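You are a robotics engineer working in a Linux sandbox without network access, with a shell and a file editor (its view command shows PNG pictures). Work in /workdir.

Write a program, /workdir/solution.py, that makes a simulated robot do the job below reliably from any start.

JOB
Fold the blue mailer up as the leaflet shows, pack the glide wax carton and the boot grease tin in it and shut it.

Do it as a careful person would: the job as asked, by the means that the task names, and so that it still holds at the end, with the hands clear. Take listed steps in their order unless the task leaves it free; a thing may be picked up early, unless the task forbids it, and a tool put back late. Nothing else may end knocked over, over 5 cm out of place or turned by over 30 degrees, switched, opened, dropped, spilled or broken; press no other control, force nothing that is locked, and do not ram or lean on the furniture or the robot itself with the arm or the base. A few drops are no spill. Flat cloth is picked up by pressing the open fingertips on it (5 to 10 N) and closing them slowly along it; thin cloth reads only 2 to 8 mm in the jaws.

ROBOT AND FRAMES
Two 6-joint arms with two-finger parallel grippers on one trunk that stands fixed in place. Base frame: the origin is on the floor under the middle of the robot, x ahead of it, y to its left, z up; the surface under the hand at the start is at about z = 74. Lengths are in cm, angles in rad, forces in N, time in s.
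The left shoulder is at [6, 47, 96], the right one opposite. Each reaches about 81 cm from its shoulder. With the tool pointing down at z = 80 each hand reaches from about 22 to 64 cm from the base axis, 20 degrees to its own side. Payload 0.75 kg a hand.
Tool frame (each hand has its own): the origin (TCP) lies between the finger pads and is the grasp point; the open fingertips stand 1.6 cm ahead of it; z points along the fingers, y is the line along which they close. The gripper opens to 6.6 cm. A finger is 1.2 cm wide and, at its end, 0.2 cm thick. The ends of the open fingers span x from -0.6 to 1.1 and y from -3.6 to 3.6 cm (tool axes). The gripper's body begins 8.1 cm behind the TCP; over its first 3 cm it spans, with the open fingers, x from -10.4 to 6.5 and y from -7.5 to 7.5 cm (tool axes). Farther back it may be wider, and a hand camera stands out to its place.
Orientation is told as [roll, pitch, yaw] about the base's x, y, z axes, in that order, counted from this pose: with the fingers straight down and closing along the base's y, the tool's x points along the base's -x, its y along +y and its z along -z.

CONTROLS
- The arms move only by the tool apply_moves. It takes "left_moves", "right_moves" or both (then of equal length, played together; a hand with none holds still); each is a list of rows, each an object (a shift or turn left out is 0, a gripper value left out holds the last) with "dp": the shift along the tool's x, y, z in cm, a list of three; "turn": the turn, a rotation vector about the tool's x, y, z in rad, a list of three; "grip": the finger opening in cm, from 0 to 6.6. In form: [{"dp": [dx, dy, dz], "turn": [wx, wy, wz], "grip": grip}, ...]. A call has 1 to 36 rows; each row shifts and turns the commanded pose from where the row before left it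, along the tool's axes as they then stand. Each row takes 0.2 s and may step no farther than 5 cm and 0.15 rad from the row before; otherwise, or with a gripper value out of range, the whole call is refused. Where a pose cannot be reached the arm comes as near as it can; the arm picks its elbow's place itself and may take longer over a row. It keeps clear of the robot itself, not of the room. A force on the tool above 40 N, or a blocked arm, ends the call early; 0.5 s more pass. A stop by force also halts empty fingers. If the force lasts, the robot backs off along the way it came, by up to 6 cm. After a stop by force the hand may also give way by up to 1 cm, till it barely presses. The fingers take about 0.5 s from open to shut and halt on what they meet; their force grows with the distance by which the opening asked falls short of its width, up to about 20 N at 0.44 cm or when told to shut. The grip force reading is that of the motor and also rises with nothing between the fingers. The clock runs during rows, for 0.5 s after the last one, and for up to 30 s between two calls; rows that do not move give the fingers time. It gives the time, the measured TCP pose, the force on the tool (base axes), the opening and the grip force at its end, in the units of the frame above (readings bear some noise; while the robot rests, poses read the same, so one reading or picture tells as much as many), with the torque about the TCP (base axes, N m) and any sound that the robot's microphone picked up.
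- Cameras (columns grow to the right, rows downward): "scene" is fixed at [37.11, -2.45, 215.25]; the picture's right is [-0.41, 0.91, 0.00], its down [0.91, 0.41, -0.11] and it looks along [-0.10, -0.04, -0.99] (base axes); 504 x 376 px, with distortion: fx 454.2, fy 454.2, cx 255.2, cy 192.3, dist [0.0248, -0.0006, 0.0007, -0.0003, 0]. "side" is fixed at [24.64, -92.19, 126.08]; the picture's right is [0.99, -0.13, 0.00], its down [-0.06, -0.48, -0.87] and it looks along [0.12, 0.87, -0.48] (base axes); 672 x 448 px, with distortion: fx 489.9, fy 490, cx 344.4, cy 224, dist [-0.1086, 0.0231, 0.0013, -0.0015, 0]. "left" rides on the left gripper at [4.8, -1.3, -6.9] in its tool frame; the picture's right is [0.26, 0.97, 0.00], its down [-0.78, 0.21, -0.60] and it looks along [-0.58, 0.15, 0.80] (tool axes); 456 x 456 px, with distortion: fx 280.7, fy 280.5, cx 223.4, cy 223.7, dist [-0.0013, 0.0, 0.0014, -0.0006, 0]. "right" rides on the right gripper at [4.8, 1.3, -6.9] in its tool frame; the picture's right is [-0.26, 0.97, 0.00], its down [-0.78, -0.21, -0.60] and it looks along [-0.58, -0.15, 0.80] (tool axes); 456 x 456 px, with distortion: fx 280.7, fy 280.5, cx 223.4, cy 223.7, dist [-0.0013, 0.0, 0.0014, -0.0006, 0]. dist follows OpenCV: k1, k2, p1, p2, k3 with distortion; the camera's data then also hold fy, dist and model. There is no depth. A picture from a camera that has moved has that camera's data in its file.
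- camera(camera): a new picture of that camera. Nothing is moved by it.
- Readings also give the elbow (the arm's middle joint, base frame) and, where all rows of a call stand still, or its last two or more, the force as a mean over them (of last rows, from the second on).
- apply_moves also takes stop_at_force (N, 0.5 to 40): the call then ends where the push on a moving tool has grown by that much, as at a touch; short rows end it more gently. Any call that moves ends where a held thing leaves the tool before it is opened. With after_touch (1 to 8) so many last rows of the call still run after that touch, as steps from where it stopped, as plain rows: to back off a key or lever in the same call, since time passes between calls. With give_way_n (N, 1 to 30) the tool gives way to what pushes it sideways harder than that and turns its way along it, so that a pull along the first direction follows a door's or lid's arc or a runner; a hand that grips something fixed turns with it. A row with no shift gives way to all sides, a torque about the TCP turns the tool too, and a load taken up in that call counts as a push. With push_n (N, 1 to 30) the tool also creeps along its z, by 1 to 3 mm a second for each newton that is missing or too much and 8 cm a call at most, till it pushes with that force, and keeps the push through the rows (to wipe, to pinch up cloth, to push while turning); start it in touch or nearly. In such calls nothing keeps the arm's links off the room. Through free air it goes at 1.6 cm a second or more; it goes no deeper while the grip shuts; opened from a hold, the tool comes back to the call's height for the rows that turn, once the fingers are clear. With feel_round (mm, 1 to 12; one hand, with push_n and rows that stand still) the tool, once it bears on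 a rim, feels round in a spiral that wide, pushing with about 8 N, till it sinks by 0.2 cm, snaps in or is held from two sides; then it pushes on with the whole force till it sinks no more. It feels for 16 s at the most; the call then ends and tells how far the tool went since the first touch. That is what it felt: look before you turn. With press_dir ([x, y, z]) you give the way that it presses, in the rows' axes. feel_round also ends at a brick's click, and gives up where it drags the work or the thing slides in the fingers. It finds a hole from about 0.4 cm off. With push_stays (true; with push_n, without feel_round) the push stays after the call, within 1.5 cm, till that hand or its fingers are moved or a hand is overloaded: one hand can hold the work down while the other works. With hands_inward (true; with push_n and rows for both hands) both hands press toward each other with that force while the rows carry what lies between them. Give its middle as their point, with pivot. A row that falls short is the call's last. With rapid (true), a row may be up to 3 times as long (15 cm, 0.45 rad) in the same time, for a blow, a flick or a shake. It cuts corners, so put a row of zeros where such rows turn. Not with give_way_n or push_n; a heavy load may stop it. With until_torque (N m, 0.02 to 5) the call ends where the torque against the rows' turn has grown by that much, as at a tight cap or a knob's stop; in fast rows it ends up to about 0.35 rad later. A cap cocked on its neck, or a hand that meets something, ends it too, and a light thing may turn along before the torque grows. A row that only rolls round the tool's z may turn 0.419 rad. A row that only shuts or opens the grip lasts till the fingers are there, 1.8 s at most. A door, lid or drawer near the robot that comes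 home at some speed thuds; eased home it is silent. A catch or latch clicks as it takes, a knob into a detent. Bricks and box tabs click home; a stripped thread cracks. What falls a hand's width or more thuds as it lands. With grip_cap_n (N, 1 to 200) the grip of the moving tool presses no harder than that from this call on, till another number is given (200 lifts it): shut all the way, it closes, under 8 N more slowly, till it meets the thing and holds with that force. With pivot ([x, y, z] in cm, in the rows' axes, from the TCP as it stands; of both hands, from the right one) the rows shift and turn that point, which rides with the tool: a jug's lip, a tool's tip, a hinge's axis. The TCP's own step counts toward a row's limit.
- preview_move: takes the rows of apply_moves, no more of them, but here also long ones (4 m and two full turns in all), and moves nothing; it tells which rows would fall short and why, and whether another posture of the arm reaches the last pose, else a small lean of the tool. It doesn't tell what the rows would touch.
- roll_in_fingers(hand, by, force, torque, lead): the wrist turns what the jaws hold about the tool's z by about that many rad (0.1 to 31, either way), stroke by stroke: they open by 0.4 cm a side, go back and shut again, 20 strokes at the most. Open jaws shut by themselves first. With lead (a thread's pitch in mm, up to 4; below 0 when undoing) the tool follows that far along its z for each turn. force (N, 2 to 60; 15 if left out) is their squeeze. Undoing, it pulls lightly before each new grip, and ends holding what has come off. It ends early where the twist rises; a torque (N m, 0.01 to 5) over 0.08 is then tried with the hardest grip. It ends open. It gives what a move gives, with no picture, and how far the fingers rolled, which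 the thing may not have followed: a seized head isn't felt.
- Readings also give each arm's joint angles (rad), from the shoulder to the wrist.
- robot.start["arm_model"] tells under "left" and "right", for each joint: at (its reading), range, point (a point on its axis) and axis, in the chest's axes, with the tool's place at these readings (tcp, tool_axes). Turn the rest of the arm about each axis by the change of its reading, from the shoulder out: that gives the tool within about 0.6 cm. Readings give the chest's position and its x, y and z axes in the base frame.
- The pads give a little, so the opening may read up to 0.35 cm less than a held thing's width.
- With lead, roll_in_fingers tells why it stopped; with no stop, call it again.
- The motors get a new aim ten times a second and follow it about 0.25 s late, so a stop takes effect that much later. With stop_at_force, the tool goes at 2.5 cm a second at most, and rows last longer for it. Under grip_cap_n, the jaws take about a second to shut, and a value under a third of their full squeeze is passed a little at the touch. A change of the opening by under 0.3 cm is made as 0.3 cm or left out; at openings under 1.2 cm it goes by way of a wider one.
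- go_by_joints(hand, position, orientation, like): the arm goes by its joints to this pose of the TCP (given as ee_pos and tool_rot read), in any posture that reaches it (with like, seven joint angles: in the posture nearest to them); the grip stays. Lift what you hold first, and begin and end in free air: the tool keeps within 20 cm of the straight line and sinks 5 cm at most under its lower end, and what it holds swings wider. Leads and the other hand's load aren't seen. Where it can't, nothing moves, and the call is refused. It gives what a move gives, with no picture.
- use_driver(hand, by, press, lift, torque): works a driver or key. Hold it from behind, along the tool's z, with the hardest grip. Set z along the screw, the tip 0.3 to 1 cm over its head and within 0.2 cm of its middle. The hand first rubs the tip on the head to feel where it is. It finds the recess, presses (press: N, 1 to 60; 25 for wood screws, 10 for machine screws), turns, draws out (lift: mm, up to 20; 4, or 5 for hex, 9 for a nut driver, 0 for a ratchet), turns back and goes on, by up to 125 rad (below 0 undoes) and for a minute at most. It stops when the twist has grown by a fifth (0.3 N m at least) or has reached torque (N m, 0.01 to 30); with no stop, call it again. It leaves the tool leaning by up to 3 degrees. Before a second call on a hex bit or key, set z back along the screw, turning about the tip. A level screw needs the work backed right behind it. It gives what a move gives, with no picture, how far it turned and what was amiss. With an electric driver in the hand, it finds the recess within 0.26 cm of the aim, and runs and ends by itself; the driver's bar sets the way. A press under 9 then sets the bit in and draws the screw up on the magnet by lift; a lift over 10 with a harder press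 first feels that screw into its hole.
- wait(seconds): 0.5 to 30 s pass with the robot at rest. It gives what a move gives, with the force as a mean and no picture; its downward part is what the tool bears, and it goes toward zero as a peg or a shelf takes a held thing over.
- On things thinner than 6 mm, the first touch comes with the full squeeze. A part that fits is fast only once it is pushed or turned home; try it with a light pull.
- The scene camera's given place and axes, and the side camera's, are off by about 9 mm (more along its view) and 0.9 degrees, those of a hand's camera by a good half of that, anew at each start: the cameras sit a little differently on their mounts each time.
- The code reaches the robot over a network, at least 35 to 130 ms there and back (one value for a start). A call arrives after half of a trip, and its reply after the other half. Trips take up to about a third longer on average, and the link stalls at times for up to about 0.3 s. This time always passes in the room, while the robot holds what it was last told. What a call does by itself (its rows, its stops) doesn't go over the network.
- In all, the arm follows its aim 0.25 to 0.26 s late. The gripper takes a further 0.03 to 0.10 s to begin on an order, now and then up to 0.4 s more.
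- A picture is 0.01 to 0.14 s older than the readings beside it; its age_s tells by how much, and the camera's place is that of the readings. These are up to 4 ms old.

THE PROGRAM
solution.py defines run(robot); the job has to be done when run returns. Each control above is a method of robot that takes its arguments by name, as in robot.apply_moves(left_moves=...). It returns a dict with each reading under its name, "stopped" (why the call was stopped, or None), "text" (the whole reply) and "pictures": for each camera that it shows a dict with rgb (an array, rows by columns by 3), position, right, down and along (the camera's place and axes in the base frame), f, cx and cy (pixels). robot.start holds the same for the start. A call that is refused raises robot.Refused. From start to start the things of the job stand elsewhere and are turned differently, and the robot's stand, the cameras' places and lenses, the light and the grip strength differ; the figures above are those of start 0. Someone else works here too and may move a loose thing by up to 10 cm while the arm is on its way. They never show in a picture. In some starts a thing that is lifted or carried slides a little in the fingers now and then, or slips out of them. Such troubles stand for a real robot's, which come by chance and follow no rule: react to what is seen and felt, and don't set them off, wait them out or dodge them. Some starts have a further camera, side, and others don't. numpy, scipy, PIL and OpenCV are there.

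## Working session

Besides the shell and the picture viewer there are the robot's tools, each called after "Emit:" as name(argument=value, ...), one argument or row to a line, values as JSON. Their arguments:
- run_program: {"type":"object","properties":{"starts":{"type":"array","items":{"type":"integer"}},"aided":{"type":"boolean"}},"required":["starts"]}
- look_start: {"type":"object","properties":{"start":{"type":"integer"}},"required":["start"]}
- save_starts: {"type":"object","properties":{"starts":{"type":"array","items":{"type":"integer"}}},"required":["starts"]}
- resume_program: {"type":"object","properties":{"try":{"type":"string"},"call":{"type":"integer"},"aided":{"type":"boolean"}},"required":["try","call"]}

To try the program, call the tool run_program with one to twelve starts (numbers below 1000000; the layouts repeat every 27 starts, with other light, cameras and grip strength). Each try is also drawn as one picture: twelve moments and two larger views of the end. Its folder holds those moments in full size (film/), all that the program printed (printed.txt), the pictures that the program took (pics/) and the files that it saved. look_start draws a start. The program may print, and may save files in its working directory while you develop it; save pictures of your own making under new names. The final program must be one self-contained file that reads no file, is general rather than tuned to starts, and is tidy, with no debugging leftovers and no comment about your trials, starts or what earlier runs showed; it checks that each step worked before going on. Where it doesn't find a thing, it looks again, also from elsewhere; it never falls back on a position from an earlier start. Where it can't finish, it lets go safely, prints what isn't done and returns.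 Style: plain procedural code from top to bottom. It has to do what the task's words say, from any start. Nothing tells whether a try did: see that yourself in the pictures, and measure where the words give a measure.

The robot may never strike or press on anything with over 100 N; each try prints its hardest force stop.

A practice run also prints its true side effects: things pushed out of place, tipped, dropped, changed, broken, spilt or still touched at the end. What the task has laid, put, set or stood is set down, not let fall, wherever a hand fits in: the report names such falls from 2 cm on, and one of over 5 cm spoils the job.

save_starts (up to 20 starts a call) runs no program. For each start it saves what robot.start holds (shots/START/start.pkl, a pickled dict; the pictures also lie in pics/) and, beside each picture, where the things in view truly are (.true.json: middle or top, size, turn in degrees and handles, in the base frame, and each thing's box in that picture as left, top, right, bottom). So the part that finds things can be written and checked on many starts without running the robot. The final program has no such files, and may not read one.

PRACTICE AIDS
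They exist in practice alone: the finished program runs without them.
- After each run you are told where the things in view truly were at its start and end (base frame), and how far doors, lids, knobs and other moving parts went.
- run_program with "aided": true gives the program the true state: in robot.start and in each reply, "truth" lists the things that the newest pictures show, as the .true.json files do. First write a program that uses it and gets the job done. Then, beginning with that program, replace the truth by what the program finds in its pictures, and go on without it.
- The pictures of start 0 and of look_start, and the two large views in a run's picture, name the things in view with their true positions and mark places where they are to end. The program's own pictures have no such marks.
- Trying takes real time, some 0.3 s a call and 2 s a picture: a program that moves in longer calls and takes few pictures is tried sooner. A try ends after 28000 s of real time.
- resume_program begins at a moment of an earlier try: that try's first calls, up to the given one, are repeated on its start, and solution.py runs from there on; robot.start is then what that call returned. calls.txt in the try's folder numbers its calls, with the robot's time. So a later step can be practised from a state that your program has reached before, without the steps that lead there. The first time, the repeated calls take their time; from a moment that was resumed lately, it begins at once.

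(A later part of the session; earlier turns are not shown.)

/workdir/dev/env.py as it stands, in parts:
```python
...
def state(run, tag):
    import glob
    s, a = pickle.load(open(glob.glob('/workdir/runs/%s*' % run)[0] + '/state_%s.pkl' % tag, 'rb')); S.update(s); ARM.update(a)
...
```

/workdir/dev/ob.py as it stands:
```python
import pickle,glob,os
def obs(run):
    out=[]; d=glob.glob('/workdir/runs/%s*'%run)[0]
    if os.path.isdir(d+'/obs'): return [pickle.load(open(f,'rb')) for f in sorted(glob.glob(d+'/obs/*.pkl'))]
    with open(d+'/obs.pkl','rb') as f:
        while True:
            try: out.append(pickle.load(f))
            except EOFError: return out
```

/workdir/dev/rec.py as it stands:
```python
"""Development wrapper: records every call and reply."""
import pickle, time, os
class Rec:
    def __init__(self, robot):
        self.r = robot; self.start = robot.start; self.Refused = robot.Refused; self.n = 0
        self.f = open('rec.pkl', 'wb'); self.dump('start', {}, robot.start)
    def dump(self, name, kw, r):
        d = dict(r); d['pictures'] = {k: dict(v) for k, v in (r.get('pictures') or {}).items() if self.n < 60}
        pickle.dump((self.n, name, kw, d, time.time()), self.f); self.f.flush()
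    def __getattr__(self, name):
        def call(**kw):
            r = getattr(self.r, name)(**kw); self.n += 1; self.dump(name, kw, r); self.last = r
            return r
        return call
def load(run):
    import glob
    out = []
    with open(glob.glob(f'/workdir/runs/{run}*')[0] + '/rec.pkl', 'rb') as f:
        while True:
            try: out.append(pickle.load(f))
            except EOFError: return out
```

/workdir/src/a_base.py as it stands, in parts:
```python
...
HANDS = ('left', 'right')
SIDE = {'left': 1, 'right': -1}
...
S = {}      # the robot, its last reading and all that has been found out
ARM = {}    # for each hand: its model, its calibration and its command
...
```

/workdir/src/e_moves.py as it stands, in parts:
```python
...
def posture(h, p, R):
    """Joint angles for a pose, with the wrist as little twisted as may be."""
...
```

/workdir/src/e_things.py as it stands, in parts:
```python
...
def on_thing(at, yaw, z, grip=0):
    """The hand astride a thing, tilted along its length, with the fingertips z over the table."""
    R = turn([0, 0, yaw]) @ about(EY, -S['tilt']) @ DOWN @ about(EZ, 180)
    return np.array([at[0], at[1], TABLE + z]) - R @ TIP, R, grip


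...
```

```bash
cd /workdir && ls runs | tail -30; cat dev/calls.py dev/lg.sh dev/ov.py dev/clear.py dev/tthing.py; ls runs/056_start19 runs/056_start19/* | head -60
```

```text
049_start18
049_start2
049_start24
050_start0
050_start10
050_start15
050_start18
050_start2
050_start25
051_start15
051_start2
051_start25
052_start15
053_start15
053_start2
053_start25
054_start0
054_start15
054_start2
054_start25
055_start0
055_start15
055_start2
055_start25
056_start1
056_start14
056_start19
056_start23
056_start4
056_start8
# calls.py run first last : tool pose in the base frame and truth per call
exec(open('/workdir/dev/env.py').read())
from rec import load
R=load(sys.argv[1]); state(sys.argv[1],'get_ready'); names=sys.argv[4].split(',') if len(sys.argv)>4 else []
for n,name,kw,d,t in R[int(sys.argv[2]):int(sys.argv[3])+1]:
    if name!='apply_moves': continue
    S['now']=d; out='%d t%.0f'%(n,d['t'])
    for h in HANDS:
        if h+'_moves' in kw:
            p,A=pose(h); out+=' %s%d tip%s z%s g%.2f F%s'%(h[0],len(kw[h+'_moves']),rr(p+A@TIP,1),rr(A[:,2],2),d[h+'_opening'],rr(d[h+'_ft_force'],0))
    for x in d.get('truth') or []:
        k=SHORT.get(x['name'].replace('blue mailer ','')) or ''.join(w[0] for w in x['name'].replace('blue mailer ','').split())
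        if k in names: out+=' %s=%s'%(k,round(x['now']) if 'now' in x else '%s,%d,t%d'%(x['centre'],x['yaw'],x['tilt']))
    print(out.replace(', ',',').replace('.0,',','),(d['stopped'] or '')[:50])
# lg.sh run_start from-regex to-regex keep-regex
grep -v near runs/$1/log.txt | sed -n "/$2/,/$3/p" | grep -E "${4:-.}" | sed -E 's/ [a-zA-Z]+=-?[0-2]\??( |$)/ /g; s/ [a-zA-Z]+=-?[0-2]\??( |$)/ /g; s/ [a-zA-Z]+=[0-9-]+\?//g; s/the force on the tool passed its limit//; s/\(the readings.*//' | cut -c1-${W:-150}
# ov.py size cols run:n[:view] ...   overlay of the fitted model on dumped observations
__name__='x'; exec(open('/workdir/dev/tfit.py').read())
size,cols=int(sys.argv[1]),int(sys.argv[2]); T=[]
for a in sys.argv[3:]:
    run,n,*k=a.split(':'); o=pickle.load(open('/workdir/runs/%s/obs/%04d.pkl'%(run,int(n)),'rb')); S.update(o['S']); ARM.update(o['ARM'])
    views=[prep(dict(v,done=True)) for v in o['views']]; v=views[int(k[0]) if k else 0]
    if o['kind']=='observe':
        place,A=fit_mailer(views,o['S']['place'],o['prior'],o['expected'],(3,0.2)); im=overlay(v,place,A,1.5)
        if v['name']=='scene':
            c=np.int32(project(v,to_world([0,0,5]))*1.5); im=np.pad(im,((150,150),(150,150),(0,0)))[c[1]:c[1]+300,c[0]:c[0]+300]
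    else: im=v['rgb'].astype(np.uint8)
    im=cv2.resize(im,(size,size),interpolation=cv2.INTER_AREA).copy(); cv2.putText(im,a,(3,12),0,0.4,(255,255,0),1); T.append(im)
while len(T)%cols: T.append(T[0]*0)
cv2.imwrite('/workdir/v/a.png',np.vstack([np.hstack(T[i:i+cols]) for i in range(0,len(T),cols)])[...,::-1])
"""Clearances in the blank's frame (z=0 table). exec after src files."""
import sys; sys.path.insert(0,'/workdir/dev')
for f in ('a_base','b_cal','c_box'): exec(open('/workdir/src/%s.py'%f).read())
from shape import gripper
import pickle
from scipy.spatial import cKDTree
_s,_a=pickle.load(open('/workdir/runs/010_start13/state_cal.pkl','rb')); ARM.update(_a)
def poly_dist(P,poly):
    poly=np.array(poly,float); a=poly; b=np.roll(poly,-1,0); d=b-a
    rel=P[:,None,:2]-a; t=np.clip((rel*d).sum(-1)/(d*d).sum(-1),0,1)
    e=np.linalg.norm(rel-t[...,None]*d,axis=-1).min(1)
    cr=d[:,0]*rel[...,1]-d[:,1]*rel[...,0]; ins=(cr<=1e-9).all(1)|(cr>=-1e-9).all(1)
    z=P[:,2]-0.15; d=np.hypot(np.where(ins,0,e),z)-0.15
    if ins.any() and z[ins].max()>0>z[ins].min(): d=d*0-min(z[ins].max(),-z[ins].min(),e[ins].max())-0.15
    return d
def cloud(h,at,R,g,s=0,skip=0.0):
    p=np.array(at)-R@[0.3,s*g/2,1.64]
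    return {k:(P[P[:,2]<1.64-skip] if k[0]=='f' and skip else P)@R.T+p for k,P in gripper(round(g,1),h).items()}
def clearance(h,at,R,g,angles,s=0,skip=1.0,xc=36,other=None,ignore=()):
    out={}; poses=panel_poses(angles)
    for k,P in cloud(h,at,R,g,s,skip).items():
        for n,(A,t) in poses.items():
            if n not in ignore: out[k+'/'+n]=poly_dist((P-t)@A,PANELS[n][3]).min()
        out[k+'/table']=P[:,2].min()
        out[k+'/plate']=np.linalg.norm(np.maximum(0,np.c_[P[:,0]+xc-16.5,4.3-P[:,2],P[:,2]-9.3]),axis=1).min()-1
        if other is not None: out[k+'/hand']=cKDTree(np.vstack(list(other.values()))).query(P)[0].min()-0.3
    return out
def worst(c,n=3): return ' '.join('%s=%.1f'%(k,v) for k,v in sorted(c.items(),key=lambda kv:kv[1])[:n])
def reach(h,at,R,g=0,s=0,xc=36,yc=0):
    p=np.array(at)-R@[0.3,s*g/2,1.64]+[xc,yc,TABLE]
    q,m=solve_arm(h,np.array([36,SIDE[h]*20,88.]),DOWN,np.array([0.6,0.2,1.8,0,1.1,0.6])); p0,R0=true_chain(h,q)[:2]; w=turn_of(R@R0.T)
    for i in range(1,9): q,m=solve_arm(h,p0+(p-p0)*i/8,turn(w*i/8)@R0,q)
    return q,m
def tool(s,el,az,roll=0):
    e,a=np.radians([el,az]); f=np.array([np.cos(e)*np.sin(a),s*np.cos(e)*np.cos(a),np.sin(e)])
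    return about(EZ,-s*az)@about(EX,-s*(90-el))@DOWN@about(EZ,s*roll)
__name__='x'; exec(open('/workdir/dev/tfit.py').read())
import glob
for run in sys.argv[1:]:
    O=obs(run); S.pop('scene',None); out=[]
    for o in O:
        if o['kind']=='surveyed':
            S.update(o['S']); ARM.update(o['ARM'])
            if 'scene' not in o['S']: S.pop('scene',None); S['scene']=align_scene(prep(o['views'][0]))
        if o['kind'] not in('find','see'): continue
        h=o['h']; s=SIDE[h]; views=[prep(dict(v,done='scene' in o['S'])) for v in o['views']]
        t=o['truth']['gwc' if h=='left' else 'bgt']; tp=np.array(t['centre'][:2])+o['S']['gauge'][:2]
        at,area=spot_thing(h,views,*(([18,s*28-36],[68,s*28+36]) if o['kind']=='find' else (tp-14,tp+14)))
        # second best
        t0=time.time(); p,yaw=fit_thing(h,views,at)
        e=(np.degrees(yaw)-t['yaw']+90)%180-90 if h=='left' else 0
        out.append('%s%s a%.0f %.1f,%.1f,%.0f'%(o['kind'][0],h[0],area,*(p-tp),e))
    print(run,' | '.join(out))
runs/056_start19/calls.txt
runs/056_start19/film.png
runs/056_start19/log.txt
runs/056_start19/printed.txt
runs/056_start19/rec.pkl
runs/056_start19/solution.py
runs/056_start19/state_clear_table.pkl
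runs/056_start19/state_ear.pkl
runs/056_start19/state_fold_ears.pkl
runs/056_start19/state_fold_lid.pkl
runs/056_start19/state_get_ready.pkl
runs/056_start19/state_lbe.pkl
runs/056_start19/state_lock_sides.pkl
runs/056_start19/state_pack_things.pkl
runs/056_start19/state_raise_walls.pkl
runs/056_start19/state_right.pkl
runs/056_start19/state_shut_mailer.pkl

runs/056_start19:
calls.txt
film
film.png
log.txt
obs
pics
printed.txt
rec.pkl
solution.py
state_clear_table.pkl
state_ear.pkl
state_fold_ears.pkl
state_fold_lid.pkl
state_get_ready.pkl
state_lbe.pkl
state_lock_sides.pkl
state_pack_things.pkl
state_raise_walls.pkl
state_right.pkl
state_shut_mailer.pkl

runs/056_start19/film:
00_0s.png
01_95s.png
02_156s.png
03_316s.png
04_445s.png
05_606s.png
06_718s.png
07_966s.png
08_1059s.png
09_1128s.png
10_1234s.png
11_1393s.png

runs/056_start19/obs:
0053.pkl
0057.pkl
0061.pkl
0064.pkl
0080.pkl
```

View /workdir/runs/056_start19/film.png

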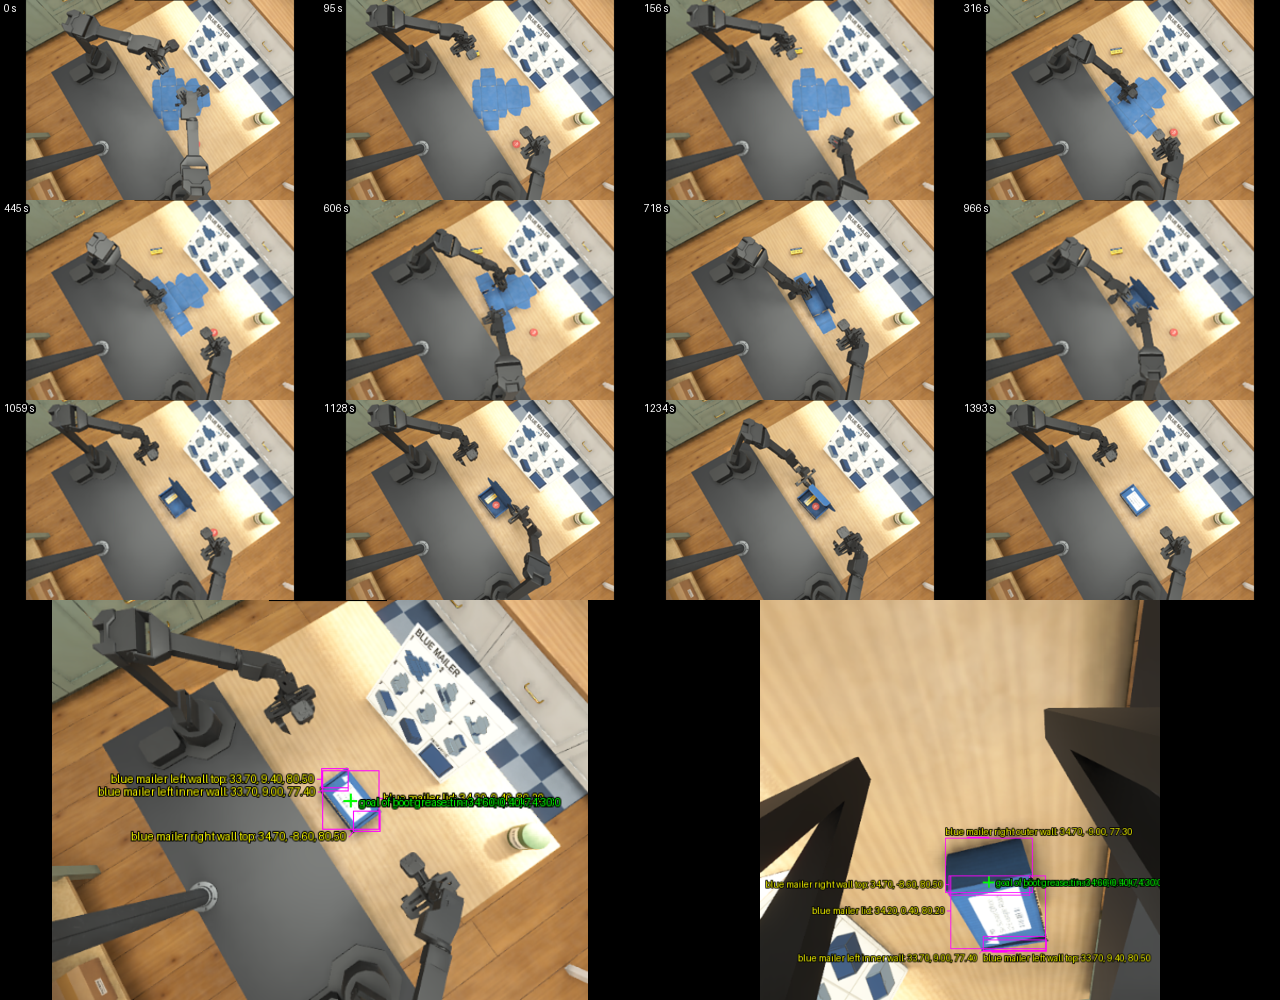

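```bash
cd /workdir && cat dev/shape.py dev/env.py dev/tfit.py; W=190 dev/lg.sh 056_start19 '== pack' 'SAVED shut'
```

```text
import numpy as np
import functools
def box(x,y,z,step=0.8):
    g=[np.linspace(a,b,max(2,int(abs(b-a)/step)+2)) for a,b in (x,y,z)]
    P=np.array(np.meshgrid(*g)).reshape(3,-1).T
    m=sum((P[:,i]==g[i][0])|(P[:,i]==g[i][-1]) for i in range(3))>=1
    return P[m]
@functools.lru_cache(None)
def gripper(g,hand='right'):
    parts={}
    for s,n in((1,'f+'),(-1,'f-')):
        P=[]
        for d in np.arange(0,9.01,0.4):
            x0,x1=-0.19-0.196*d,0.85+0.222*min(d,7); t=min(0.2+0.37*d,2.9)
            P+=[[x,s*(g/2+y),1.64-d] for x in np.linspace(x0,x1,4) for y in (0,t)]
        parts[n]=np.array(P)
    parts['rail']=box((-2.8,2.8),(-7.5,7.5),(-9.6,-7.4))
    parts['body']=box((-2.6,2.6),(-3.2,3.2),(-21,-9.6),1.5)
    parts['d405']=np.r_[box((-10.8,-6),(-2.1,2.1),(-12.5,-8.8)),box((-6,-2.6),(-1.5,1.5),(-13,-11))]
    y=1.5 if hand=='right' else -1.5; parts['cam']=box((3,6.6),(y-1,y+1),(-9.2,-7.0))
    return parts
import sys, os, pickle, numpy as np
sys.path.insert(0, '/workdir/dev')
exec(compile(open('/workdir/solution.py').read(), '/workdir/solution.py', 'exec'), globals())
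def state(run, tag):
    import glob
    s, a = pickle.load(open(glob.glob('/workdir/runs/%s*' % run)[0] + '/state_%s.pkl' % tag, 'rb')); S.update(s); ARM.update(a)
np.set_printoptions(precision=2, suppress=True, linewidth=150)
exec(open('/workdir/dev/env.py').read())
from ob import obs
import time
def prep(v, S_=None):
    v=dict(v); v.update(colours(v['rgb']))
    return shifted(v,S['scene']) if v['name']=='scene' and 'scene' in S and not v.get('done') else v
def true_state(o):
    T=o['truth']; m=T['M']; a=np.radians(m['yaw']+90)
    if 'low' in T and 'row' in T and T['low']['n']==T['row']['n']==m['n']:
        d=np.array(T['low']['pivot'])-T['row']['pivot']; a=0.6*(np.arctan2(d[1],d[0])-np.pi/2)+0.4*a
    ang={NAMES[k]:t['now'] for k,t in T.items() if k in NAMES and t['n']>=o['n']-1}
    return np.array([m['centre'][0],m['centre'][1],a])+o['S']['gauge'], ang
def overlay(view, place, angles, scale=1.0):
    im=cv2.resize(view['rgb'].astype(np.uint8),None,fx=scale,fy=scale,interpolation=cv2.INTER_CUBIC)
    e=visible_edges(view,*placed(place,angles)); uv=project(view,e['points']); t,n,g,w=match_edges(view,e,2)
    for p,gg,ww,f in zip(uv,g,w,e['free']):
        cv2.circle(im,tuple(np.round(((p+0.5)*scale-0.5)*8).astype(int)),8,(0,255,0) if gg>0.3 else (255,0,0) if ww>0.5 else (255,255,0),-1,cv2.LINE_AA,3)
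    return im
INV={v:k for k,v in NAMES.items()}
def test(run, show=(), verbose=True):
    O=obs(run); S.pop('scene',None); i=-1; ims=[]; est=None; rows=[]
    for o in O:
        if o['kind']=='surveyed':
            S.update(o['S']); ARM.update(o['ARM']); S.pop('scene',None)
            if 'scene' in o['S']: S['scene']=o['S']['scene']
            else: S['scene']=align_scene(prep(o['views'][0]))
        if o['kind']!='observe': continue
        i+=1
        if show and i not in show: continue
        views=[prep(dict(v,done='scene' in o['S'])) for v in o['views']]; tp,ta=true_state(o); t0=time.time()
        ang=dict(o['S']['angles']); flat=not any(abs(a)>3 for a in ang.values())
        place,A=fit_mailer(views,o['S']['place'],ang,o['expected'],(12,0.7) if flat else (3,0.2))
        ag=agreement(views,place,A); d=place-tp
        bad=' '.join('%s=%.0f/%.0f'%(INV[k],A[k],ta[k]) for k in ta if abs(A[k]-ta[k])>3 or k in o['expected'])
        if 'rock' in o['expected']: bad+=' rock=%.0f/%d lift=%.1f'%(A['rock'],o['truth']['M']['tilt'],A['lift'])
        if abs(A['heel'])>1 or abs(A['lift'])>0.2: bad+=' heel=%.1f lift=%.1f t%d'%(A['heel'],A['lift'],o['truth']['M']['tilt'])
        line='%2d %s d=%5.2f %5.2f %4.1f ag=%d/%d t=%.1f %s'%(i,o['h'][0],d[0],d[1],np.degrees(d[2]),ag[0],ag[1],time.time()-t0,bad)
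        if verbose: print(line)
        rows.append((d,line))
        if show: ims.append(np.hstack([cv2.resize(overlay(v,place,A,1.5),(684*v['rgb'].shape[1]//v['rgb'].shape[0],684)) for v in views]))
    if ims: cv2.imwrite('/workdir/v/a.png',np.vstack(ims)[...,::-1])
    return rows
if __name__=='__main__':
    test(sys.argv[1],[int(a) for a in sys.argv[2:]])
518 == pack_things
522 find l [44.2,38] 19 [44.3,38.9,74.9]
525 see l [42.6,39.3] 7 [44.3,38.9,74.9]
533 picked [14.59,38.02,0.57] e [0.1,-0.1,-0] F [-5,1,4] 4.1 M[32.8,-0.6],4 lbe=90 liw=97 low=90 lwt=82 rbe=90 rfe=90 riw=98 row=90 rwt=81 
541 down [0.93,3.33,1.08] e [0.4,-0,0.4] F [-3,8,6] 4.1 M[32.8,-0.6],4 B=89 F=89 lbe=90 lfe=90 liw=97 low=90 lwt=82 rbe=90 riw=98 row=90 
547 see l [30.4,2.6] 5 [33.4,3.4,75.2]
552 obs l M32.7,0.1,3 ag=572/175 d=0.1,0.3,0.1 !row=84/90 !lbe=81/90 !lfe=82/90 | F=90 B=89 lfe=82 lbe=81 low=89 lwt=80 liw=99 rfe=88 rbe=84 row=84 rwt=81 riw=102
556 find r [44,-31.5] 16 [43.9,-31.8,74.9]
559 see r [44.2,-31.8] 13 [43.9,-31.8,74.9]
567 picked [10.01,-32.33,0.63] e [0.2,0.2,0] F [-5,-2,4] 5.04 M[32.6,-0.3],3 lbe=90 lfe=90 liw=97 low=90 lwt=82 rbe=90 rfe=90 riw=98 row=90 rwt=81 
573 down [0.62,-2.92,0.94] e [0,-0,0.2] F [-4,-6,7] 5.04 M[32.6,-0.2],3 B=89 F=89 lbe=90 lfe=90 liw=97 low=90 rbe=90 rfe=90 riw=98 row=90 rwt=81 
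579 see r [33.7,-2.7] 14 [33.6,-2.7,75.2]
584 obs r M32.9,-0.1,3 ag=486/126 d=0.3,-0.1,-0.3 !rbe=82/90 !riw=102/98 !lbe=81/90 !lfe=82/90 | F=92 B=89 lfe=82 lbe=81 low=88 lwt=82 liw=100 rfe=88 rbe=82 row=90 rwt=81 riw=102
584 SAVED pack_things t 1115
584 == fold_lid
595 obs l M32.4,0.2,4 ag=480/196 d=0.1,0.1,0.3 !rbe=82/90 | F=90 B=90 lfe=81 lbe=80 low=89 lwt=81 liw=99 rfe=88 rbe=82 row=89 rwt=79 riw=100
602 112 [2.13,5.24,16.24] e [0.1,0,0.3] F [-4,4,9] 0.2 M[32.4,0],5 B=90 T=110 liw=97 lwt=82 rbe=90 rfe=90 riw=98 row=90 rwt=81 
611 obs l M32.1,0,5 ag=393/143 d=0,-0.3,-0.1 !rbe=82/90 | F=89 B=91 T=59 lfe=80 lbe=80 low=90 lwt=83 liw=101 rfe=88 rbe=82 row=87 rwt=79 riw=100
625 obs l M31.4,0.1,6 ag=367/104 d=-0.2,-0.1,0.2 !rbe=82/90 !llw=0/10 | F=90 B=90 T=55 lfe=80 lbe=80 low=90 lwt=82 liw=100 rfe=88 rbe=82 row=88 rwt=79 riw=100
640 obs r M32,-0.5,7 ag=420/102 d=0.3,-0,-1.1 !lbe=80/90 !T=59/55 !llw=-0/172 !lfe=80/90 | F=91 B=89 T=59 lfe=80 lbe=80 low=87 lwt=82 liw=100 rfe=88 rbe=81 row=89 rwt=79 riw=100
657 obs r M31.4,-0.8,6 ag=366/124 d=0.2,-0,-0.8 !rlw=0/13 !lbe=80/90 !llw=0/172 !lfe=80/90 | F=92 B=90 T=59 lfe=80 lbe=80 low=88 lwt=82 liw=99 rfe=88 rbe=81 row=89 rwt=79 riw=100
679 obs l M31.9,-0.1,6 ag=398/54 d=-0,-0,0.1 !lbe=80/90 !llw=99/103 !lfe=80/90 | F=90 B=90 T=58 lfe=80 lbe=80 llw=99 low=89 lwt=82 liw=99 rfe=88 rbe=81 rlw=101 row=88 rwt=79 riw=100
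679 SAVED fold_lid t 1324
679 == shut_mailer
682 flap [4.05,1.98,15.72] e [-0.2,-0,0.5] F [-0,1,7] 4.62 M[31.9,-0.2],6 B=90 F=90 L=4 T=101 lbe=90 lfe=90 liw=97 llw=103 low=90 lwt=82 rlw=104 rwt=81 
683 corner [4.12,1.9,15.57] e [-0.1,-0.1,0.3] F [0,0,5] 3.34 M[31.9,-0.2],6 B=90 F=90 L=4 T=115 lbe=90 lfe=90 liw=97 llw=103 low=90 lwt=82 rlw=103 rwt=81 
684 lid50 [-2.47,2.06,11.05] e [-0.3,-0.3,0.7] F [1,-6,5] 2.53 M[32.2,0],6 B=91 F=90 L=55 T=115 lbe=90 lfe=90 liw=97 llw=103 low=90 lwt=82 rlw=103 rwt=81 
686 lid70 [-3.34,2.32,7.71] e [-0.1,-0.1,0.2] F [0,-2,4] 0.0 M[33.9,0.2],4 F=90 L=83 T=96 lbe=90 lfe=90 liw=97 llw=103 low=90 lwt=82 rfe=90 rlw=103 rwt=81 
687 rolled [-4.11,2.26,7.56] e [0,-0.1,0.3] F [0,-2,-6] 4.61 M[34.2,0.3],3 F=90 L=83 T=96 lfe=90 liw=97 llw=103 low=90 lwt=82 rfe=90 riw=98 rlw=103 rwt=81 
688 90 [-4.56,2.28,6.48] e [-0,-0.1,0.4] F [-5,9,3] 4.61 M[34.2,0.3],3 F=89 L=90 T=89 lfe=90 liw=97 llw=103 low=90 lwt=82 rfe=90 riw=98 rlw=103 rwt=81 
689 press [-4.63,2.56,6.28] e [0.1,-0.4,0.9] F [6,-13,1] 4.61 M[34.2,0.3],3 F=89 L=92 T=88 lfe=90 liw=97 llw=103 low=90 lwt=82 rfe=90 riw=98 rlw=103 rwt=81 
696 obs l M34.3,0.8,4 ag=388/45 d=0,0.2,0.3 !rbe=81/90 !lbe=80/90 !llw=99/103 !lfe=79/90 | F=90 B=92 L=89 T=87 lfe=79 lbe=80 llw=99 low=89 lwt=82 liw=100 rfe=88 rbe=81 rlw=101 row=88 rwt=79 
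696 SAVED shut_mailer t 1393
```

```bash
cd /workdir && python3 dev/calls.py 056_start19 611 660 M,llw,rlw,L,B | cut -c1-200; echo; python3 dev/calls.py 056_start14 572 600 M,llw,rlw,L,B | cut -c1-200
```

```text
612 t1171 l12 tip[38.2,22.8,88.6] z[0.08,-0.96,-0.25] g1.46 F[2,-0,4.0] M=[32,0.2,74.1],-85,t0 rlw=0 L=0 B=90 llw=1 
613 t1172 l1 tip[38.4,20.6,88.5] z[0.08,-0.97,-0.25] g1.46 F[-6,2,4.0] M=[32,0.2,74.1],-85,t0 rlw=0 L=0 llw=1 B=90 
614 t1174 l7 tip[39.1,13.1,86.7] z[0.08,-0.96,-0.26] g1.46 F[-5,3,5.0] M=[32,0.2,74.1],-85,t0 rlw=0 llw=1 L=0 B=90 
615 t1175 l1 tip[39.3,13,86.4] z[0.08,-0.96,-0.26] g1.46 F[-6,3,4.0] M=[32,0.2,74.1],-85,t0 rlw=0 llw=1 L=0 B=90 
616 t1183 l36 tip[39.1,6.7,86.4] z[0.14,-0.96,-0.26] g1.70 F[-10,24,10.0] M=[33.4,-3,74.4],-79,t3 rlw=5 llw=24 L=1 B=90 
617 t1184 l1 tip[39.4,6.6,86.5] z[0.14,-0.96,-0.26] g1.42 F[-10,24,10.0] M=[33.7,-3,74.5],-80,t3 llw=26 rlw=4 L=2 B=90 
618 t1186 l3 tip[37.7,5.1,86.1] z[0.1,-0.96,-0.26] g0.00 F[-6,9,5.0] M=[31.5,-0.9,74.2],-78,t0 rlw=2 llw=12 L=0 B=91 
619 t1190 l16 tip[35.9,8.5,86.4] z[0.1,-0.96,-0.25] g5.22 F[8,-5,-8.0] M=[29.8,-1,74.1],-71,t0 rlw=6 llw=14 L=-1 B=91 
620 t1191 l2 tip[36.3,8.8,86.5] z[0.11,-0.96,-0.25] g5.24 F[1,1,2.0] M=[29.9,-0.8,74.2],-73,t0 rlw=5 llw=16 L=-1 B=90 
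621 t1193 l6 tip[34.7,18.2,88.3] z[0.11,-0.96,-0.24] g5.28 F[7,-2,-8.0] M=[31.6,0,74.1],-84,t0 rlw=1 L=-1 llw=10 B=90 
622 t1197 l15 tip[32,26.7,91.3] z[-0,-0.39,-0.92] g6.58 F[1,-0,-5.0] M=[31.6,0.1,74.1],-84,t0 rlw=1 L=-1 B=90 llw=10 
626 t1202 l13 tip[37.2,22.7,88.6] z[0.1,-0.96,-0.25] g1.51 F[1,-1,5.0] M=[31.6,0.1,74.2],-84,t0 rlw=1 L=-1 B=90 llw=10 
627 t1203 l1 tip[37.5,20.8,88.6] z[0.11,-0.96,-0.25] g1.51 F[-5,2,3.0] M=[31.6,0.1,74.1],-84,t0 rlw=1 L=-1 B=90 llw=10 
628 t1205 l7 tip[38.4,13.2,86.4] z[0.1,-0.96,-0.25] g1.51 F[-5,3,4.0] M=[31.6,0.1,74.2],-84,t0 rlw=1 llw=10 L=-1 B=90 
629 t1213 l36 tip[36.5,5.2,86.4] z[0.12,-0.96,-0.26] g1.49 F[-6,7,5.0] M=[31.9,-0.3,74.1],-83,t0 llw=162 rlw=1 L=-1 B=90 
630 t1214 l1 tip[36.6,5.1,86.4] z[0.12,-0.96,-0.26] g1.30 F[-6,7,4.0] M=[31.9,-0.2,74.2],-83,t0 llw=165 rlw=1 L=-1 B=90 
631 t1220 l3 tip[36.8,5,86.4] z[0.12,-0.96,-0.26] g0.74 F[-5,4,4.0] M=[31.9,-0.2,74.2],-83,t0 llw=172 rlw=1 L=-1 B=90 
633 t1226 r1 tip[38.6,-6.2,84.6] z[-0.09,0.96,-0.26] g0.22 F[-5,-4,4.0] M=[31.9,-0.2,74.1],-83,t0 llw=172 rlw=1 L=-1 B=90 
634 t1228 r3 tip[38.4,-6.1,84.6] z[-0.1,0.96,-0.25] g3.50 F[-6,-3,4.0] M=[31.6,-0.6,74.1],-82,t0 llw=172 rlw=1 L=-1 B=90 
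635 t1228 r1 tip[38.2,-5.8,84.5] z[-0.1,0.96,-0.25] g3.50 F[-6,-3,4.0] M=[31.6,-0.6,74.1],-82,t0 llw=172 rlw=1 L=-1 B=90 
636 t1230 r7 tip[39.3,-17.3,87.0] z[-0.1,0.96,-0.25] g3.50 F[7,3,-8.0] M=[31.6,-0.6,74.1],-82,t0 llw=172 L=-1 rlw=1 B=90 
637 t1234 r12 tip[31.4,-26.5,91.2] z[-0.01,0.38,-0.93] g6.60 F[8,3,-0.0] M=[31.6,-0.6,74.1],-82,t0 llw=172 L=-1 B=90 rlw=1 
641 t1238 r12 tip[42.9,-21.2,88.2] z[-0.12,0.96,-0.26] g1.54 F[-8,-1,4.0] M=[31.6,-0.6,74.1],-82,t0 llw=172 L=-1 B=90 rlw=1 
642 t1239 r1 tip[42.8,-19.1,88.3] z[-0.13,0.96,-0.25] g1.54 F[-7,-2,4.0] M=[31.6,-0.6,74.1],-82,t0 llw=172 L=-1 rlw=1 B=90 
643 t1241 r7 tip[41.7,-11.4,86.4] z[-0.12,0.96,-0.26] g1.54 F[-7,-4,4.0] M=[31.6,-0.6,74.1],-82,t0 llw=172 rlw=1 L=-1 B=90 
644 t1242 r1 tip[41.8,-11.4,86.3] z[-0.12,0.96,-0.26] g1.54 F[-6,-3,4.0] M=[31.6,-0.6,74.1],-82,t0 llw=172 rlw=1 L=-1 B=90 
645 t1243 r1 tip[42.3,-11.7,86.6] z[-0.11,0.96,-0.26] g1.54 F[3,1,-6.0] M=[31.6,-0.6,74.1],-82,t0 llw=172 rlw=1 L=-1 B=90 
646 t1244 r1 tip[42.2,-11.8,86.5] z[-0.11,0.96,-0.26] g1.54 F[6,4,-4.0] M=[31.6,-0.6,74.1],-82,t0 llw=172 rlw=1 L=-1 B=90 
647 t1244 r1 tip[42.2,-11.8,86.5] z[-0.11,0.96,-0.26] g1.54 F[7,3,-5.0] M=[31.6,-0.6,74.1],-82,t0 llw=172 rlw=1 L=-1 B=90 
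648 t1252 r36 tip[41.2,-6.9,86.4] z[-0.04,0.96,-0.26] g1.78 F[-6,-21,7.0] M=[32.4,0.5,74.6],-83,t4 llw=172 rlw=33 L=2 B=90 
649 t1253 r1 tip[39.7,-5,86.4] z[-0.08,0.96,-0.26] g1.43 F[-3,-9,4.0] M=[31.5,0,74.1],-87,t0 llw=172 rlw=25 L=0 B=91 
650 t1255 r3 tip[39.2,-4.5,86.2] z[-0.09,0.96,-0.26] g0.00 F[-0,-4,1.0] M=[31.2,-0.3,74.1],-87,t0 llw=172 rlw=16 L=0 B=91 
651 t1258 r16 tip[37.9,-8.3,86.5] z[-0.09,0.96,-0.25] g5.29 F[10,6,-7.0] M=[29.1,-0.7,74.1],-93,t0 llw=172 rlw=19 L=-1 B=91 
652 t1260 r2 tip[38.1,-8.4,86.6] z[-0.09,0.96,-0.25] g5.30 F[2,1,1.0] M=[29.2,-0.7,74.2],-92,t0 llw=172 rlw=20 L=-1 B=90 
653 t1261 r6 tip[38.6,-17.8,88.6] z[-0.1,0.96,-0.25] g5.35 F[7,2,-7.0] M=[31,-0.9,74.1],-83,t0 llw=172 L=-1 rlw=13 B=90 
654 t1264 r12 tip[31.8,-27.2,91.2] z[-0.01,0.38,-0.92] g6.55 F[7,2,-1.0] M=[31.1,-0.9,74.1],-83,t0 llw=172 L=-1 B=90 rlw=13 
658 t1269 r12 tip[42.1,-21.3,88.3] z[-0.11,0.96,-0.26] g1.49 F[-8,-0,3.0] M=[31.1,-0.9,74.1],-83,t0 llw=172 L=-1 B=90 rlw=13 
659 t1270 r1 tip[41.9,-19.3,88.4] z[-0.12,0.96,-0.25] g1.49 F[-7,-1,4.0] M=[31.1,-0.9,74.1],-83,t0 llw=172 L=-1 rlw=13 B=90 
660 t1272 r7 tip[40.9,-12,86.3] z[-0.11,0.96,-0.26] g1.49 F[-6,-3,5.0] M=[31.1,-0.9,74.1],-83,t0 llw=172 rlw=13 L=-1 B=90 

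574 t1097 l12 tip[39.1,22.5,88.4] z[0.07,-0.97,-0.25] g1.48 F[-0,-0,4.0] M=[33.2,-0.5,74.4],-86,t1 rlw=0 L=0 B=90 llw=1 
575 t1098 l1 tip[39.3,20.4,88.6] z[0.08,-0.97,-0.25] g1.48 F[-7,3,4.0] M=[33.2,-0.5,74.4],-86,t1 rlw=0 L=0 llw=1 B=90 
576 t1100 l7 tip[39.9,12.7,86.6] z[0.08,-0.96,-0.25] g1.48 F[-8,3,5.0] M=[33.2,-0.5,74.4],-86,t1 rlw=0 llw=1 L=0 B=90 
577 t1101 l1 tip[40.1,12.6,86.6] z[0.08,-0.96,-0.25] g1.48 F[-7,4,5.0] M=[33.2,-0.5,74.4],-86,t1 rlw=0 llw=1 L=0 B=90 
578 t1102 l1 tip[40.2,12.7,86.5] z[0.08,-0.96,-0.25] g1.48 F[-6,2,5.0] M=[33.2,-0.5,74.4],-86,t1 rlw=0 llw=1 L=0 B=90 
579 t1103 l1 tip[40,12.9,86.2] z[0.07,-0.96,-0.26] g1.48 F[7,-3,-7.0] M=[33.2,-0.5,74.4],-86,t1 rlw=0 llw=1 L=0 B=90 
580 t1103 l1 tip[40,13,86.3] z[0.07,-0.96,-0.26] g1.48 F[7,-3,-9.0] M=[33.2,-0.5,74.4],-86,t1 rlw=0 llw=1 L=0 B=90 
581 t1111 l36 tip[38.1,5.3,86.5] z[0.09,-0.96,-0.26] g1.70 F[-4,7,4.0] M=[31.8,-1.7,74.4],-76,t2 rlw=4 llw=9 L=0 B=90 
582 t1112 l1 tip[38.1,5.1,86.4] z[0.08,-0.96,-0.27] g1.37 F[-7,8,7.0] M=[31.9,-1.7,74.4],-77,t2 rlw=3 llw=8 L=0 B=90 
583 t1113 l3 tip[38.4,5,86.5] z[0.09,-0.96,-0.26] g0.00 F[-1,5,4.0] M=[32.1,-1.6,74.4],-78,t2 rlw=2 llw=14 L=0 B=90 
584 t1117 l16 tip[36.4,8.4,86.4] z[0.08,-0.96,-0.26] g5.18 F[8,-5,-9.0] M=[30.7,-1.5,74.4],-72,t2 rlw=6 llw=14 L=0 B=90 
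585 t1118 l1 tip[36.7,8.5,86.4] z[0.09,-0.96,-0.26] g5.18 F[3,-1,-6.0] M=[30.8,-1.5,74.4],-73,t2 rlw=6 llw=14 L=0 B=90 
586 t1120 l6 tip[35.7,18,88.6] z[0.09,-0.96,-0.25] g5.22 F[7,-4,-8.0] M=[32.6,-0.6,74.5],-84,t2 rlw=2 L=0 llw=6 B=90 
587 t1123 l14 tip[32.4,26.3,91.3] z[-0,-0.39,-0.92] g6.60 F[2,0,-5.0] M=[32.7,-0.6,74.5],-85,t2 rlw=2 L=0 B=90 llw=6 
591 t1128 l13 tip[38.4,22.5,88.6] z[0.09,-0.96,-0.25] g1.50 F[1,-0,4.0] M=[32.7,-0.5,74.5],-85,t2 rlw=2 L=0 B=90 llw=6 
592 t1129 l1 tip[38.5,20.5,88.5] z[0.09,-0.96,-0.25] g1.50 F[-7,1,4.0] M=[32.7,-0.5,74.5],-85,t2 rlw=2 L=0 llw=6 B=90 
593 t1131 l7 tip[39.3,12.8,86.5] z[0.1,-0.96,-0.25] g1.50 F[-5,4,5.0] M=[32.7,-0.5,74.5],-85,t2 rlw=2 llw=6 L=0 B=90 
594 t1139 l36 tip[38.9,6.3,86.5] z[0.15,-0.96,-0.26] g1.78 F[-10,22,9.0] M=[34.5,-4,74.5],-77,t2 rlw=7 llw=23 L=0 B=90 
595 t1140 l1 tip[39,6.2,86.4] z[0.14,-0.96,-0.26] g1.50 F[-10,21,9.0] M=[34.6,-4,74.5],-78,t2 rlw=6 llw=24 L=0 B=90 
596 t1141 l3 tip[38,5.1,86.5] z[0.11,-0.96,-0.26] g0.00 F[-5,8,5.0] M=[32.3,-1.4,74.4],-78,t1 rlw=1 llw=13 L=0 B=90 
597 t1145 l16 tip[36,8.3,86.5] z[0.11,-0.96,-0.25] g5.08 F[9,-5,-7.0] M=[30.6,-1.6,74.5],-71,t2 rlw=7 llw=15 L=0 B=90 
598 t1146 l2 tip[36.3,8.4,86.5] z[0.12,-0.96,-0.25] g5.11 F[-3,4,2.0] M=[30.8,-1.6,74.5],-72,t2 rlw=6 llw=16 L=0 B=90 
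599 t1148 l6 tip[34.9,17.7,88.7] z[0.12,-0.96,-0.24] g5.14 F[7,-2,-8.0] M=[32.6,-0.7,74.5],-84,t2 rlw=1 L=0 llw=9 B=90 
600 t1152 l15 tip[31.9,26.3,91.3] z[-0.01,-0.39,-0.92] g6.60 F[2,0,-6.0] M=[32.7,-0.6,74.5],-85,t2 rlw=1 L=0 B=90 llw=9 
```

```bash
cd /workdir && cat > /tmp/t1.py <<'E'
exec(open('/workdir/dev/env.py').read())
state('056_start19','lock_sides')
print(ARM['left']['range'], ARM['left']['point'][0], ARM['right']['point'][0])
for h in HANDS:
  s=SIDE[h]
  for tilt in (0,16):
    S['tilt']=tilt
    for at in ([37,34],[50,30],[28,15],[45,50],[33,3]):
        at=np.array([at[0],s*at[1]],float); az=np.arctan2(*(at-ARM[h]['point'][0,:2])[::-1]); out=[]
        for tw in (0.1,0.2,0.3,0.5,1,2,3,4,5,5.8,6.0,6.1):
            try: q=posture(h,*on_thing(at,az+s*tw,2)[:2]); out.append('%.2f'%q[5])
            except Trouble: out.append('X')
        print(h,tilt,at,' '.join(out))
E
python3 /tmp/t1.py; python3 dev/lay.py 2>/dev/null | head -40
```

```text
[[-3.05  3.05]
 [-1.82  1.22]
 [ 0.03  3.11]
 [-3.05  3.05]
 [-1.83  2.2 ]
 [-3.05  3.05]] [ 6.  47.  91.2] [  6.  -47.   91.2]
left 0 [37. 34.] -2.99 -2.95 -2.85 -2.65 -2.15 -1.15 -0.16 0.84 1.84 2.64 2.84 2.94
left 0 [50. 30.] -2.99 -2.95 -2.85 -2.65 -2.15 -1.15 -0.16 0.84 1.84 2.64 2.84 2.94
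left 0 [28. 15.] -2.99 -2.95 -2.85 -2.65 -2.15 -1.15 -0.16 0.84 1.84 2.64 2.84 2.94
left 0 [45. 50.] -2.99 -2.95 -2.85 -2.65 -2.15 -1.15 -0.15 0.84 1.84 2.64 2.85 2.95
left 0 [33.  3.] -2.99 -2.95 -2.85 -2.65 -2.15 -1.15 -0.16 0.84 1.84 2.64 2.84 2.94
left 16 [37. 34.] -2.87 -2.61 -2.38 -2.03 -1.49 -0.77 -0.11 0.55 1.23 2.03 2.39 2.62
left 16 [50. 30.] -2.98 -2.81 -2.65 -2.35 -1.76 -0.91 -0.13 0.66 1.47 2.35 2.65 2.81
left 16 [28. 15.] -2.94 -2.72 -2.53 -2.19 -1.61 -0.83 -0.12 0.59 1.33 2.19 2.53 2.73
left 16 [45. 50.] -2.93 -2.72 -2.53 -2.20 -1.61 -0.83 -0.12 0.60 1.34 2.20 2.54 2.74
left 16 [33.  3.] -2.99 -2.84 -2.69 -2.41 -1.83 -0.96 -0.14 0.70 1.53 2.40 2.69 2.84
right 0 [ 37. -34.] -2.99 -2.96 -2.86 -2.65 -2.15 -1.15 -0.16 0.83 1.83 2.64 2.84 2.94
right 0 [ 50. -30.] -2.99 -2.96 -2.86 -2.65 -2.15 -1.15 -0.16 0.84 1.83 2.64 2.84 2.94
right 0 [ 28. -15.] -2.99 -2.96 -2.86 -2.66 -2.15 -1.15 -0.16 0.83 1.83 2.63 2.84 2.94
right 0 [ 45. -50.] -2.99 -2.95 -2.85 -2.65 -2.15 -1.15 -0.16 0.84 1.83 2.64 2.84 2.94
right 0 [33. -3.] -2.99 -2.96 -2.86 -2.66 -2.15 -1.15 -0.16 0.83 1.83 2.64 2.84 2.94
right 16 [ 37. -34.] -2.88 -2.62 -2.39 -2.04 -1.49 -0.77 -0.11 0.55 1.23 2.03 2.38 2.62
right 16 [ 50. -30.] -2.99 -2.82 -2.65 -2.36 -1.77 -0.92 -0.13 0.66 1.47 2.34 2.64 2.81
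right 16 [ 28. -15.] -2.95 -2.73 -2.54 -2.20 -1.61 -0.83 -0.12 0.59 1.33 2.18 2.52 2.72
right 16 [ 45. -50.] -2.94 -2.73 -2.53 -2.20 -1.62 -0.83 -0.12 0.60 1.34 2.20 2.54 2.73
right 16 [33. -3.] -2.99 -2.85 -2.70 -2.42 -1.83 -0.96 -0.14 0.70 1.53 2.40 2.68 2.83
0 [32.4, -14.9] 5 carton [29.8, 22.1] [1, 37] tin [33.0, -44.3] [-2, -29] True
1 [28.4, 2.2] 10 carton [54.6, 26.4] [30, 19] tin [40.0, -29.0] [6, -33] True
2 [34.1, 10.9] 38 carton [34.7, 43.2] [20, 25] tin [52.0, -23.3] [-7, -38] True
3 [28.6, -3.8] -8 carton [33.1, 29.9] [0, 34] tin [48.2, -31.7] [23, -25] True
4 [28.8, -8.7] 24 carton [42.4, 24.0] [26, 24] tin [39.6, -47.5] [-6, -40] True
5 [34.7, -2.7] 3 carton [32.6, 30.7] [0, 33] tin [45.3, -34.6] [9, -32] True
6 [28.4, -14.1] 30 carton [57.3, 23.0] [44, 18] tin [37.0, -44.0] [-8, -30] True
7 [28.9, -1.3] -17 carton [33.5, 30.8] [-5, 32] tin [42.6, -38.5] [24, -32] True
8 [33.9, -4.4] -18 carton [35.9, 27.5] [-8, 31] tin [43.9, -29.7] [17, -21] True
9 [23.1, -10.3] -9 carton [34.5, 23.0] [6, 35] tin [34.9, -40.9] [16, -28] True
10 [34.5, -5.7] -39 carton [37.7, 24.1] [-16, 25] tin [42.3, -40.3] [28, -22] True
11 [27.5, -2.4] -27 carton [32.0, 27.8] [-10, 29] tin [42.1, -40.5] [30, -27] True
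12 [30.7, -8.0] -27 carton [30.5, 21.4] [-14, 26] tin [46.2, -36.8] [27, -19] True
13 [36.8, 0.3] -1 carton [48.6, 25.7] [11, 26] tin [44.0, -35.3] [8, -35] True
14 [34.6, 7.0] -26 carton [40.1, 37.9] [-9, 30] tin [48.3, -30.7] [29, -28] True
15 [23.9, -11.8] 3 carton [37.9, 14.7] [15, 26] tin [36.0, -32.2] [11, -21] True
16 [34.5, -8.1] -24 carton [31.6, 20.6] [-14, 25] tin [30.5, -40.8] [10, -31] True
17 [32.4, -7.9] 4 carton [40.5, 38.9] [11, 46] tin [29.6, -38.1] [-5, -30] True
18 [30.6, 2.2] -39 carton [27.4, 43.1] [-28, 30] tin [49.5, -26.9] [33, -11] True
19 [32.5, 4.2] -30 carton [40.9, 38.0] [-10, 33] tin [29.7, -31.4] [15, -32] True
20 [31.9, -2.7] -23 carton [40.5, 44.0] [-10, 46] tin [35.4, -28.5] [13, -22] True
21 [27.2, -6.3] 6 carton [32.6, 25.2] [9, 31] tin [44.9, -51.9] [13, -47] True
22 [34.1, -3.1] 13 carton [36.3, 30.1] [10, 32] tin [28.5, -32.1] [-12, -27] True
23 [28.0, -7.3] -6 carton [36.5, 24.9] [5, 33] tin [31.6, -35.9] [7, -28] True
24 [23.2, 1.2] -2 carton [41.8, 29.1] [18, 29] tin [46.5, -15.4] [24, -16] True
25 [22.3, -3.2] 4 carton [33.2, 25.3] [13, 28] tin [31.9, -40.8] [7, -38] True
26 [34.9, -2.9] -2 carton [53.9, 16.7] [18, 20] tin [40.4, -35.0] [7, -32] True
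```

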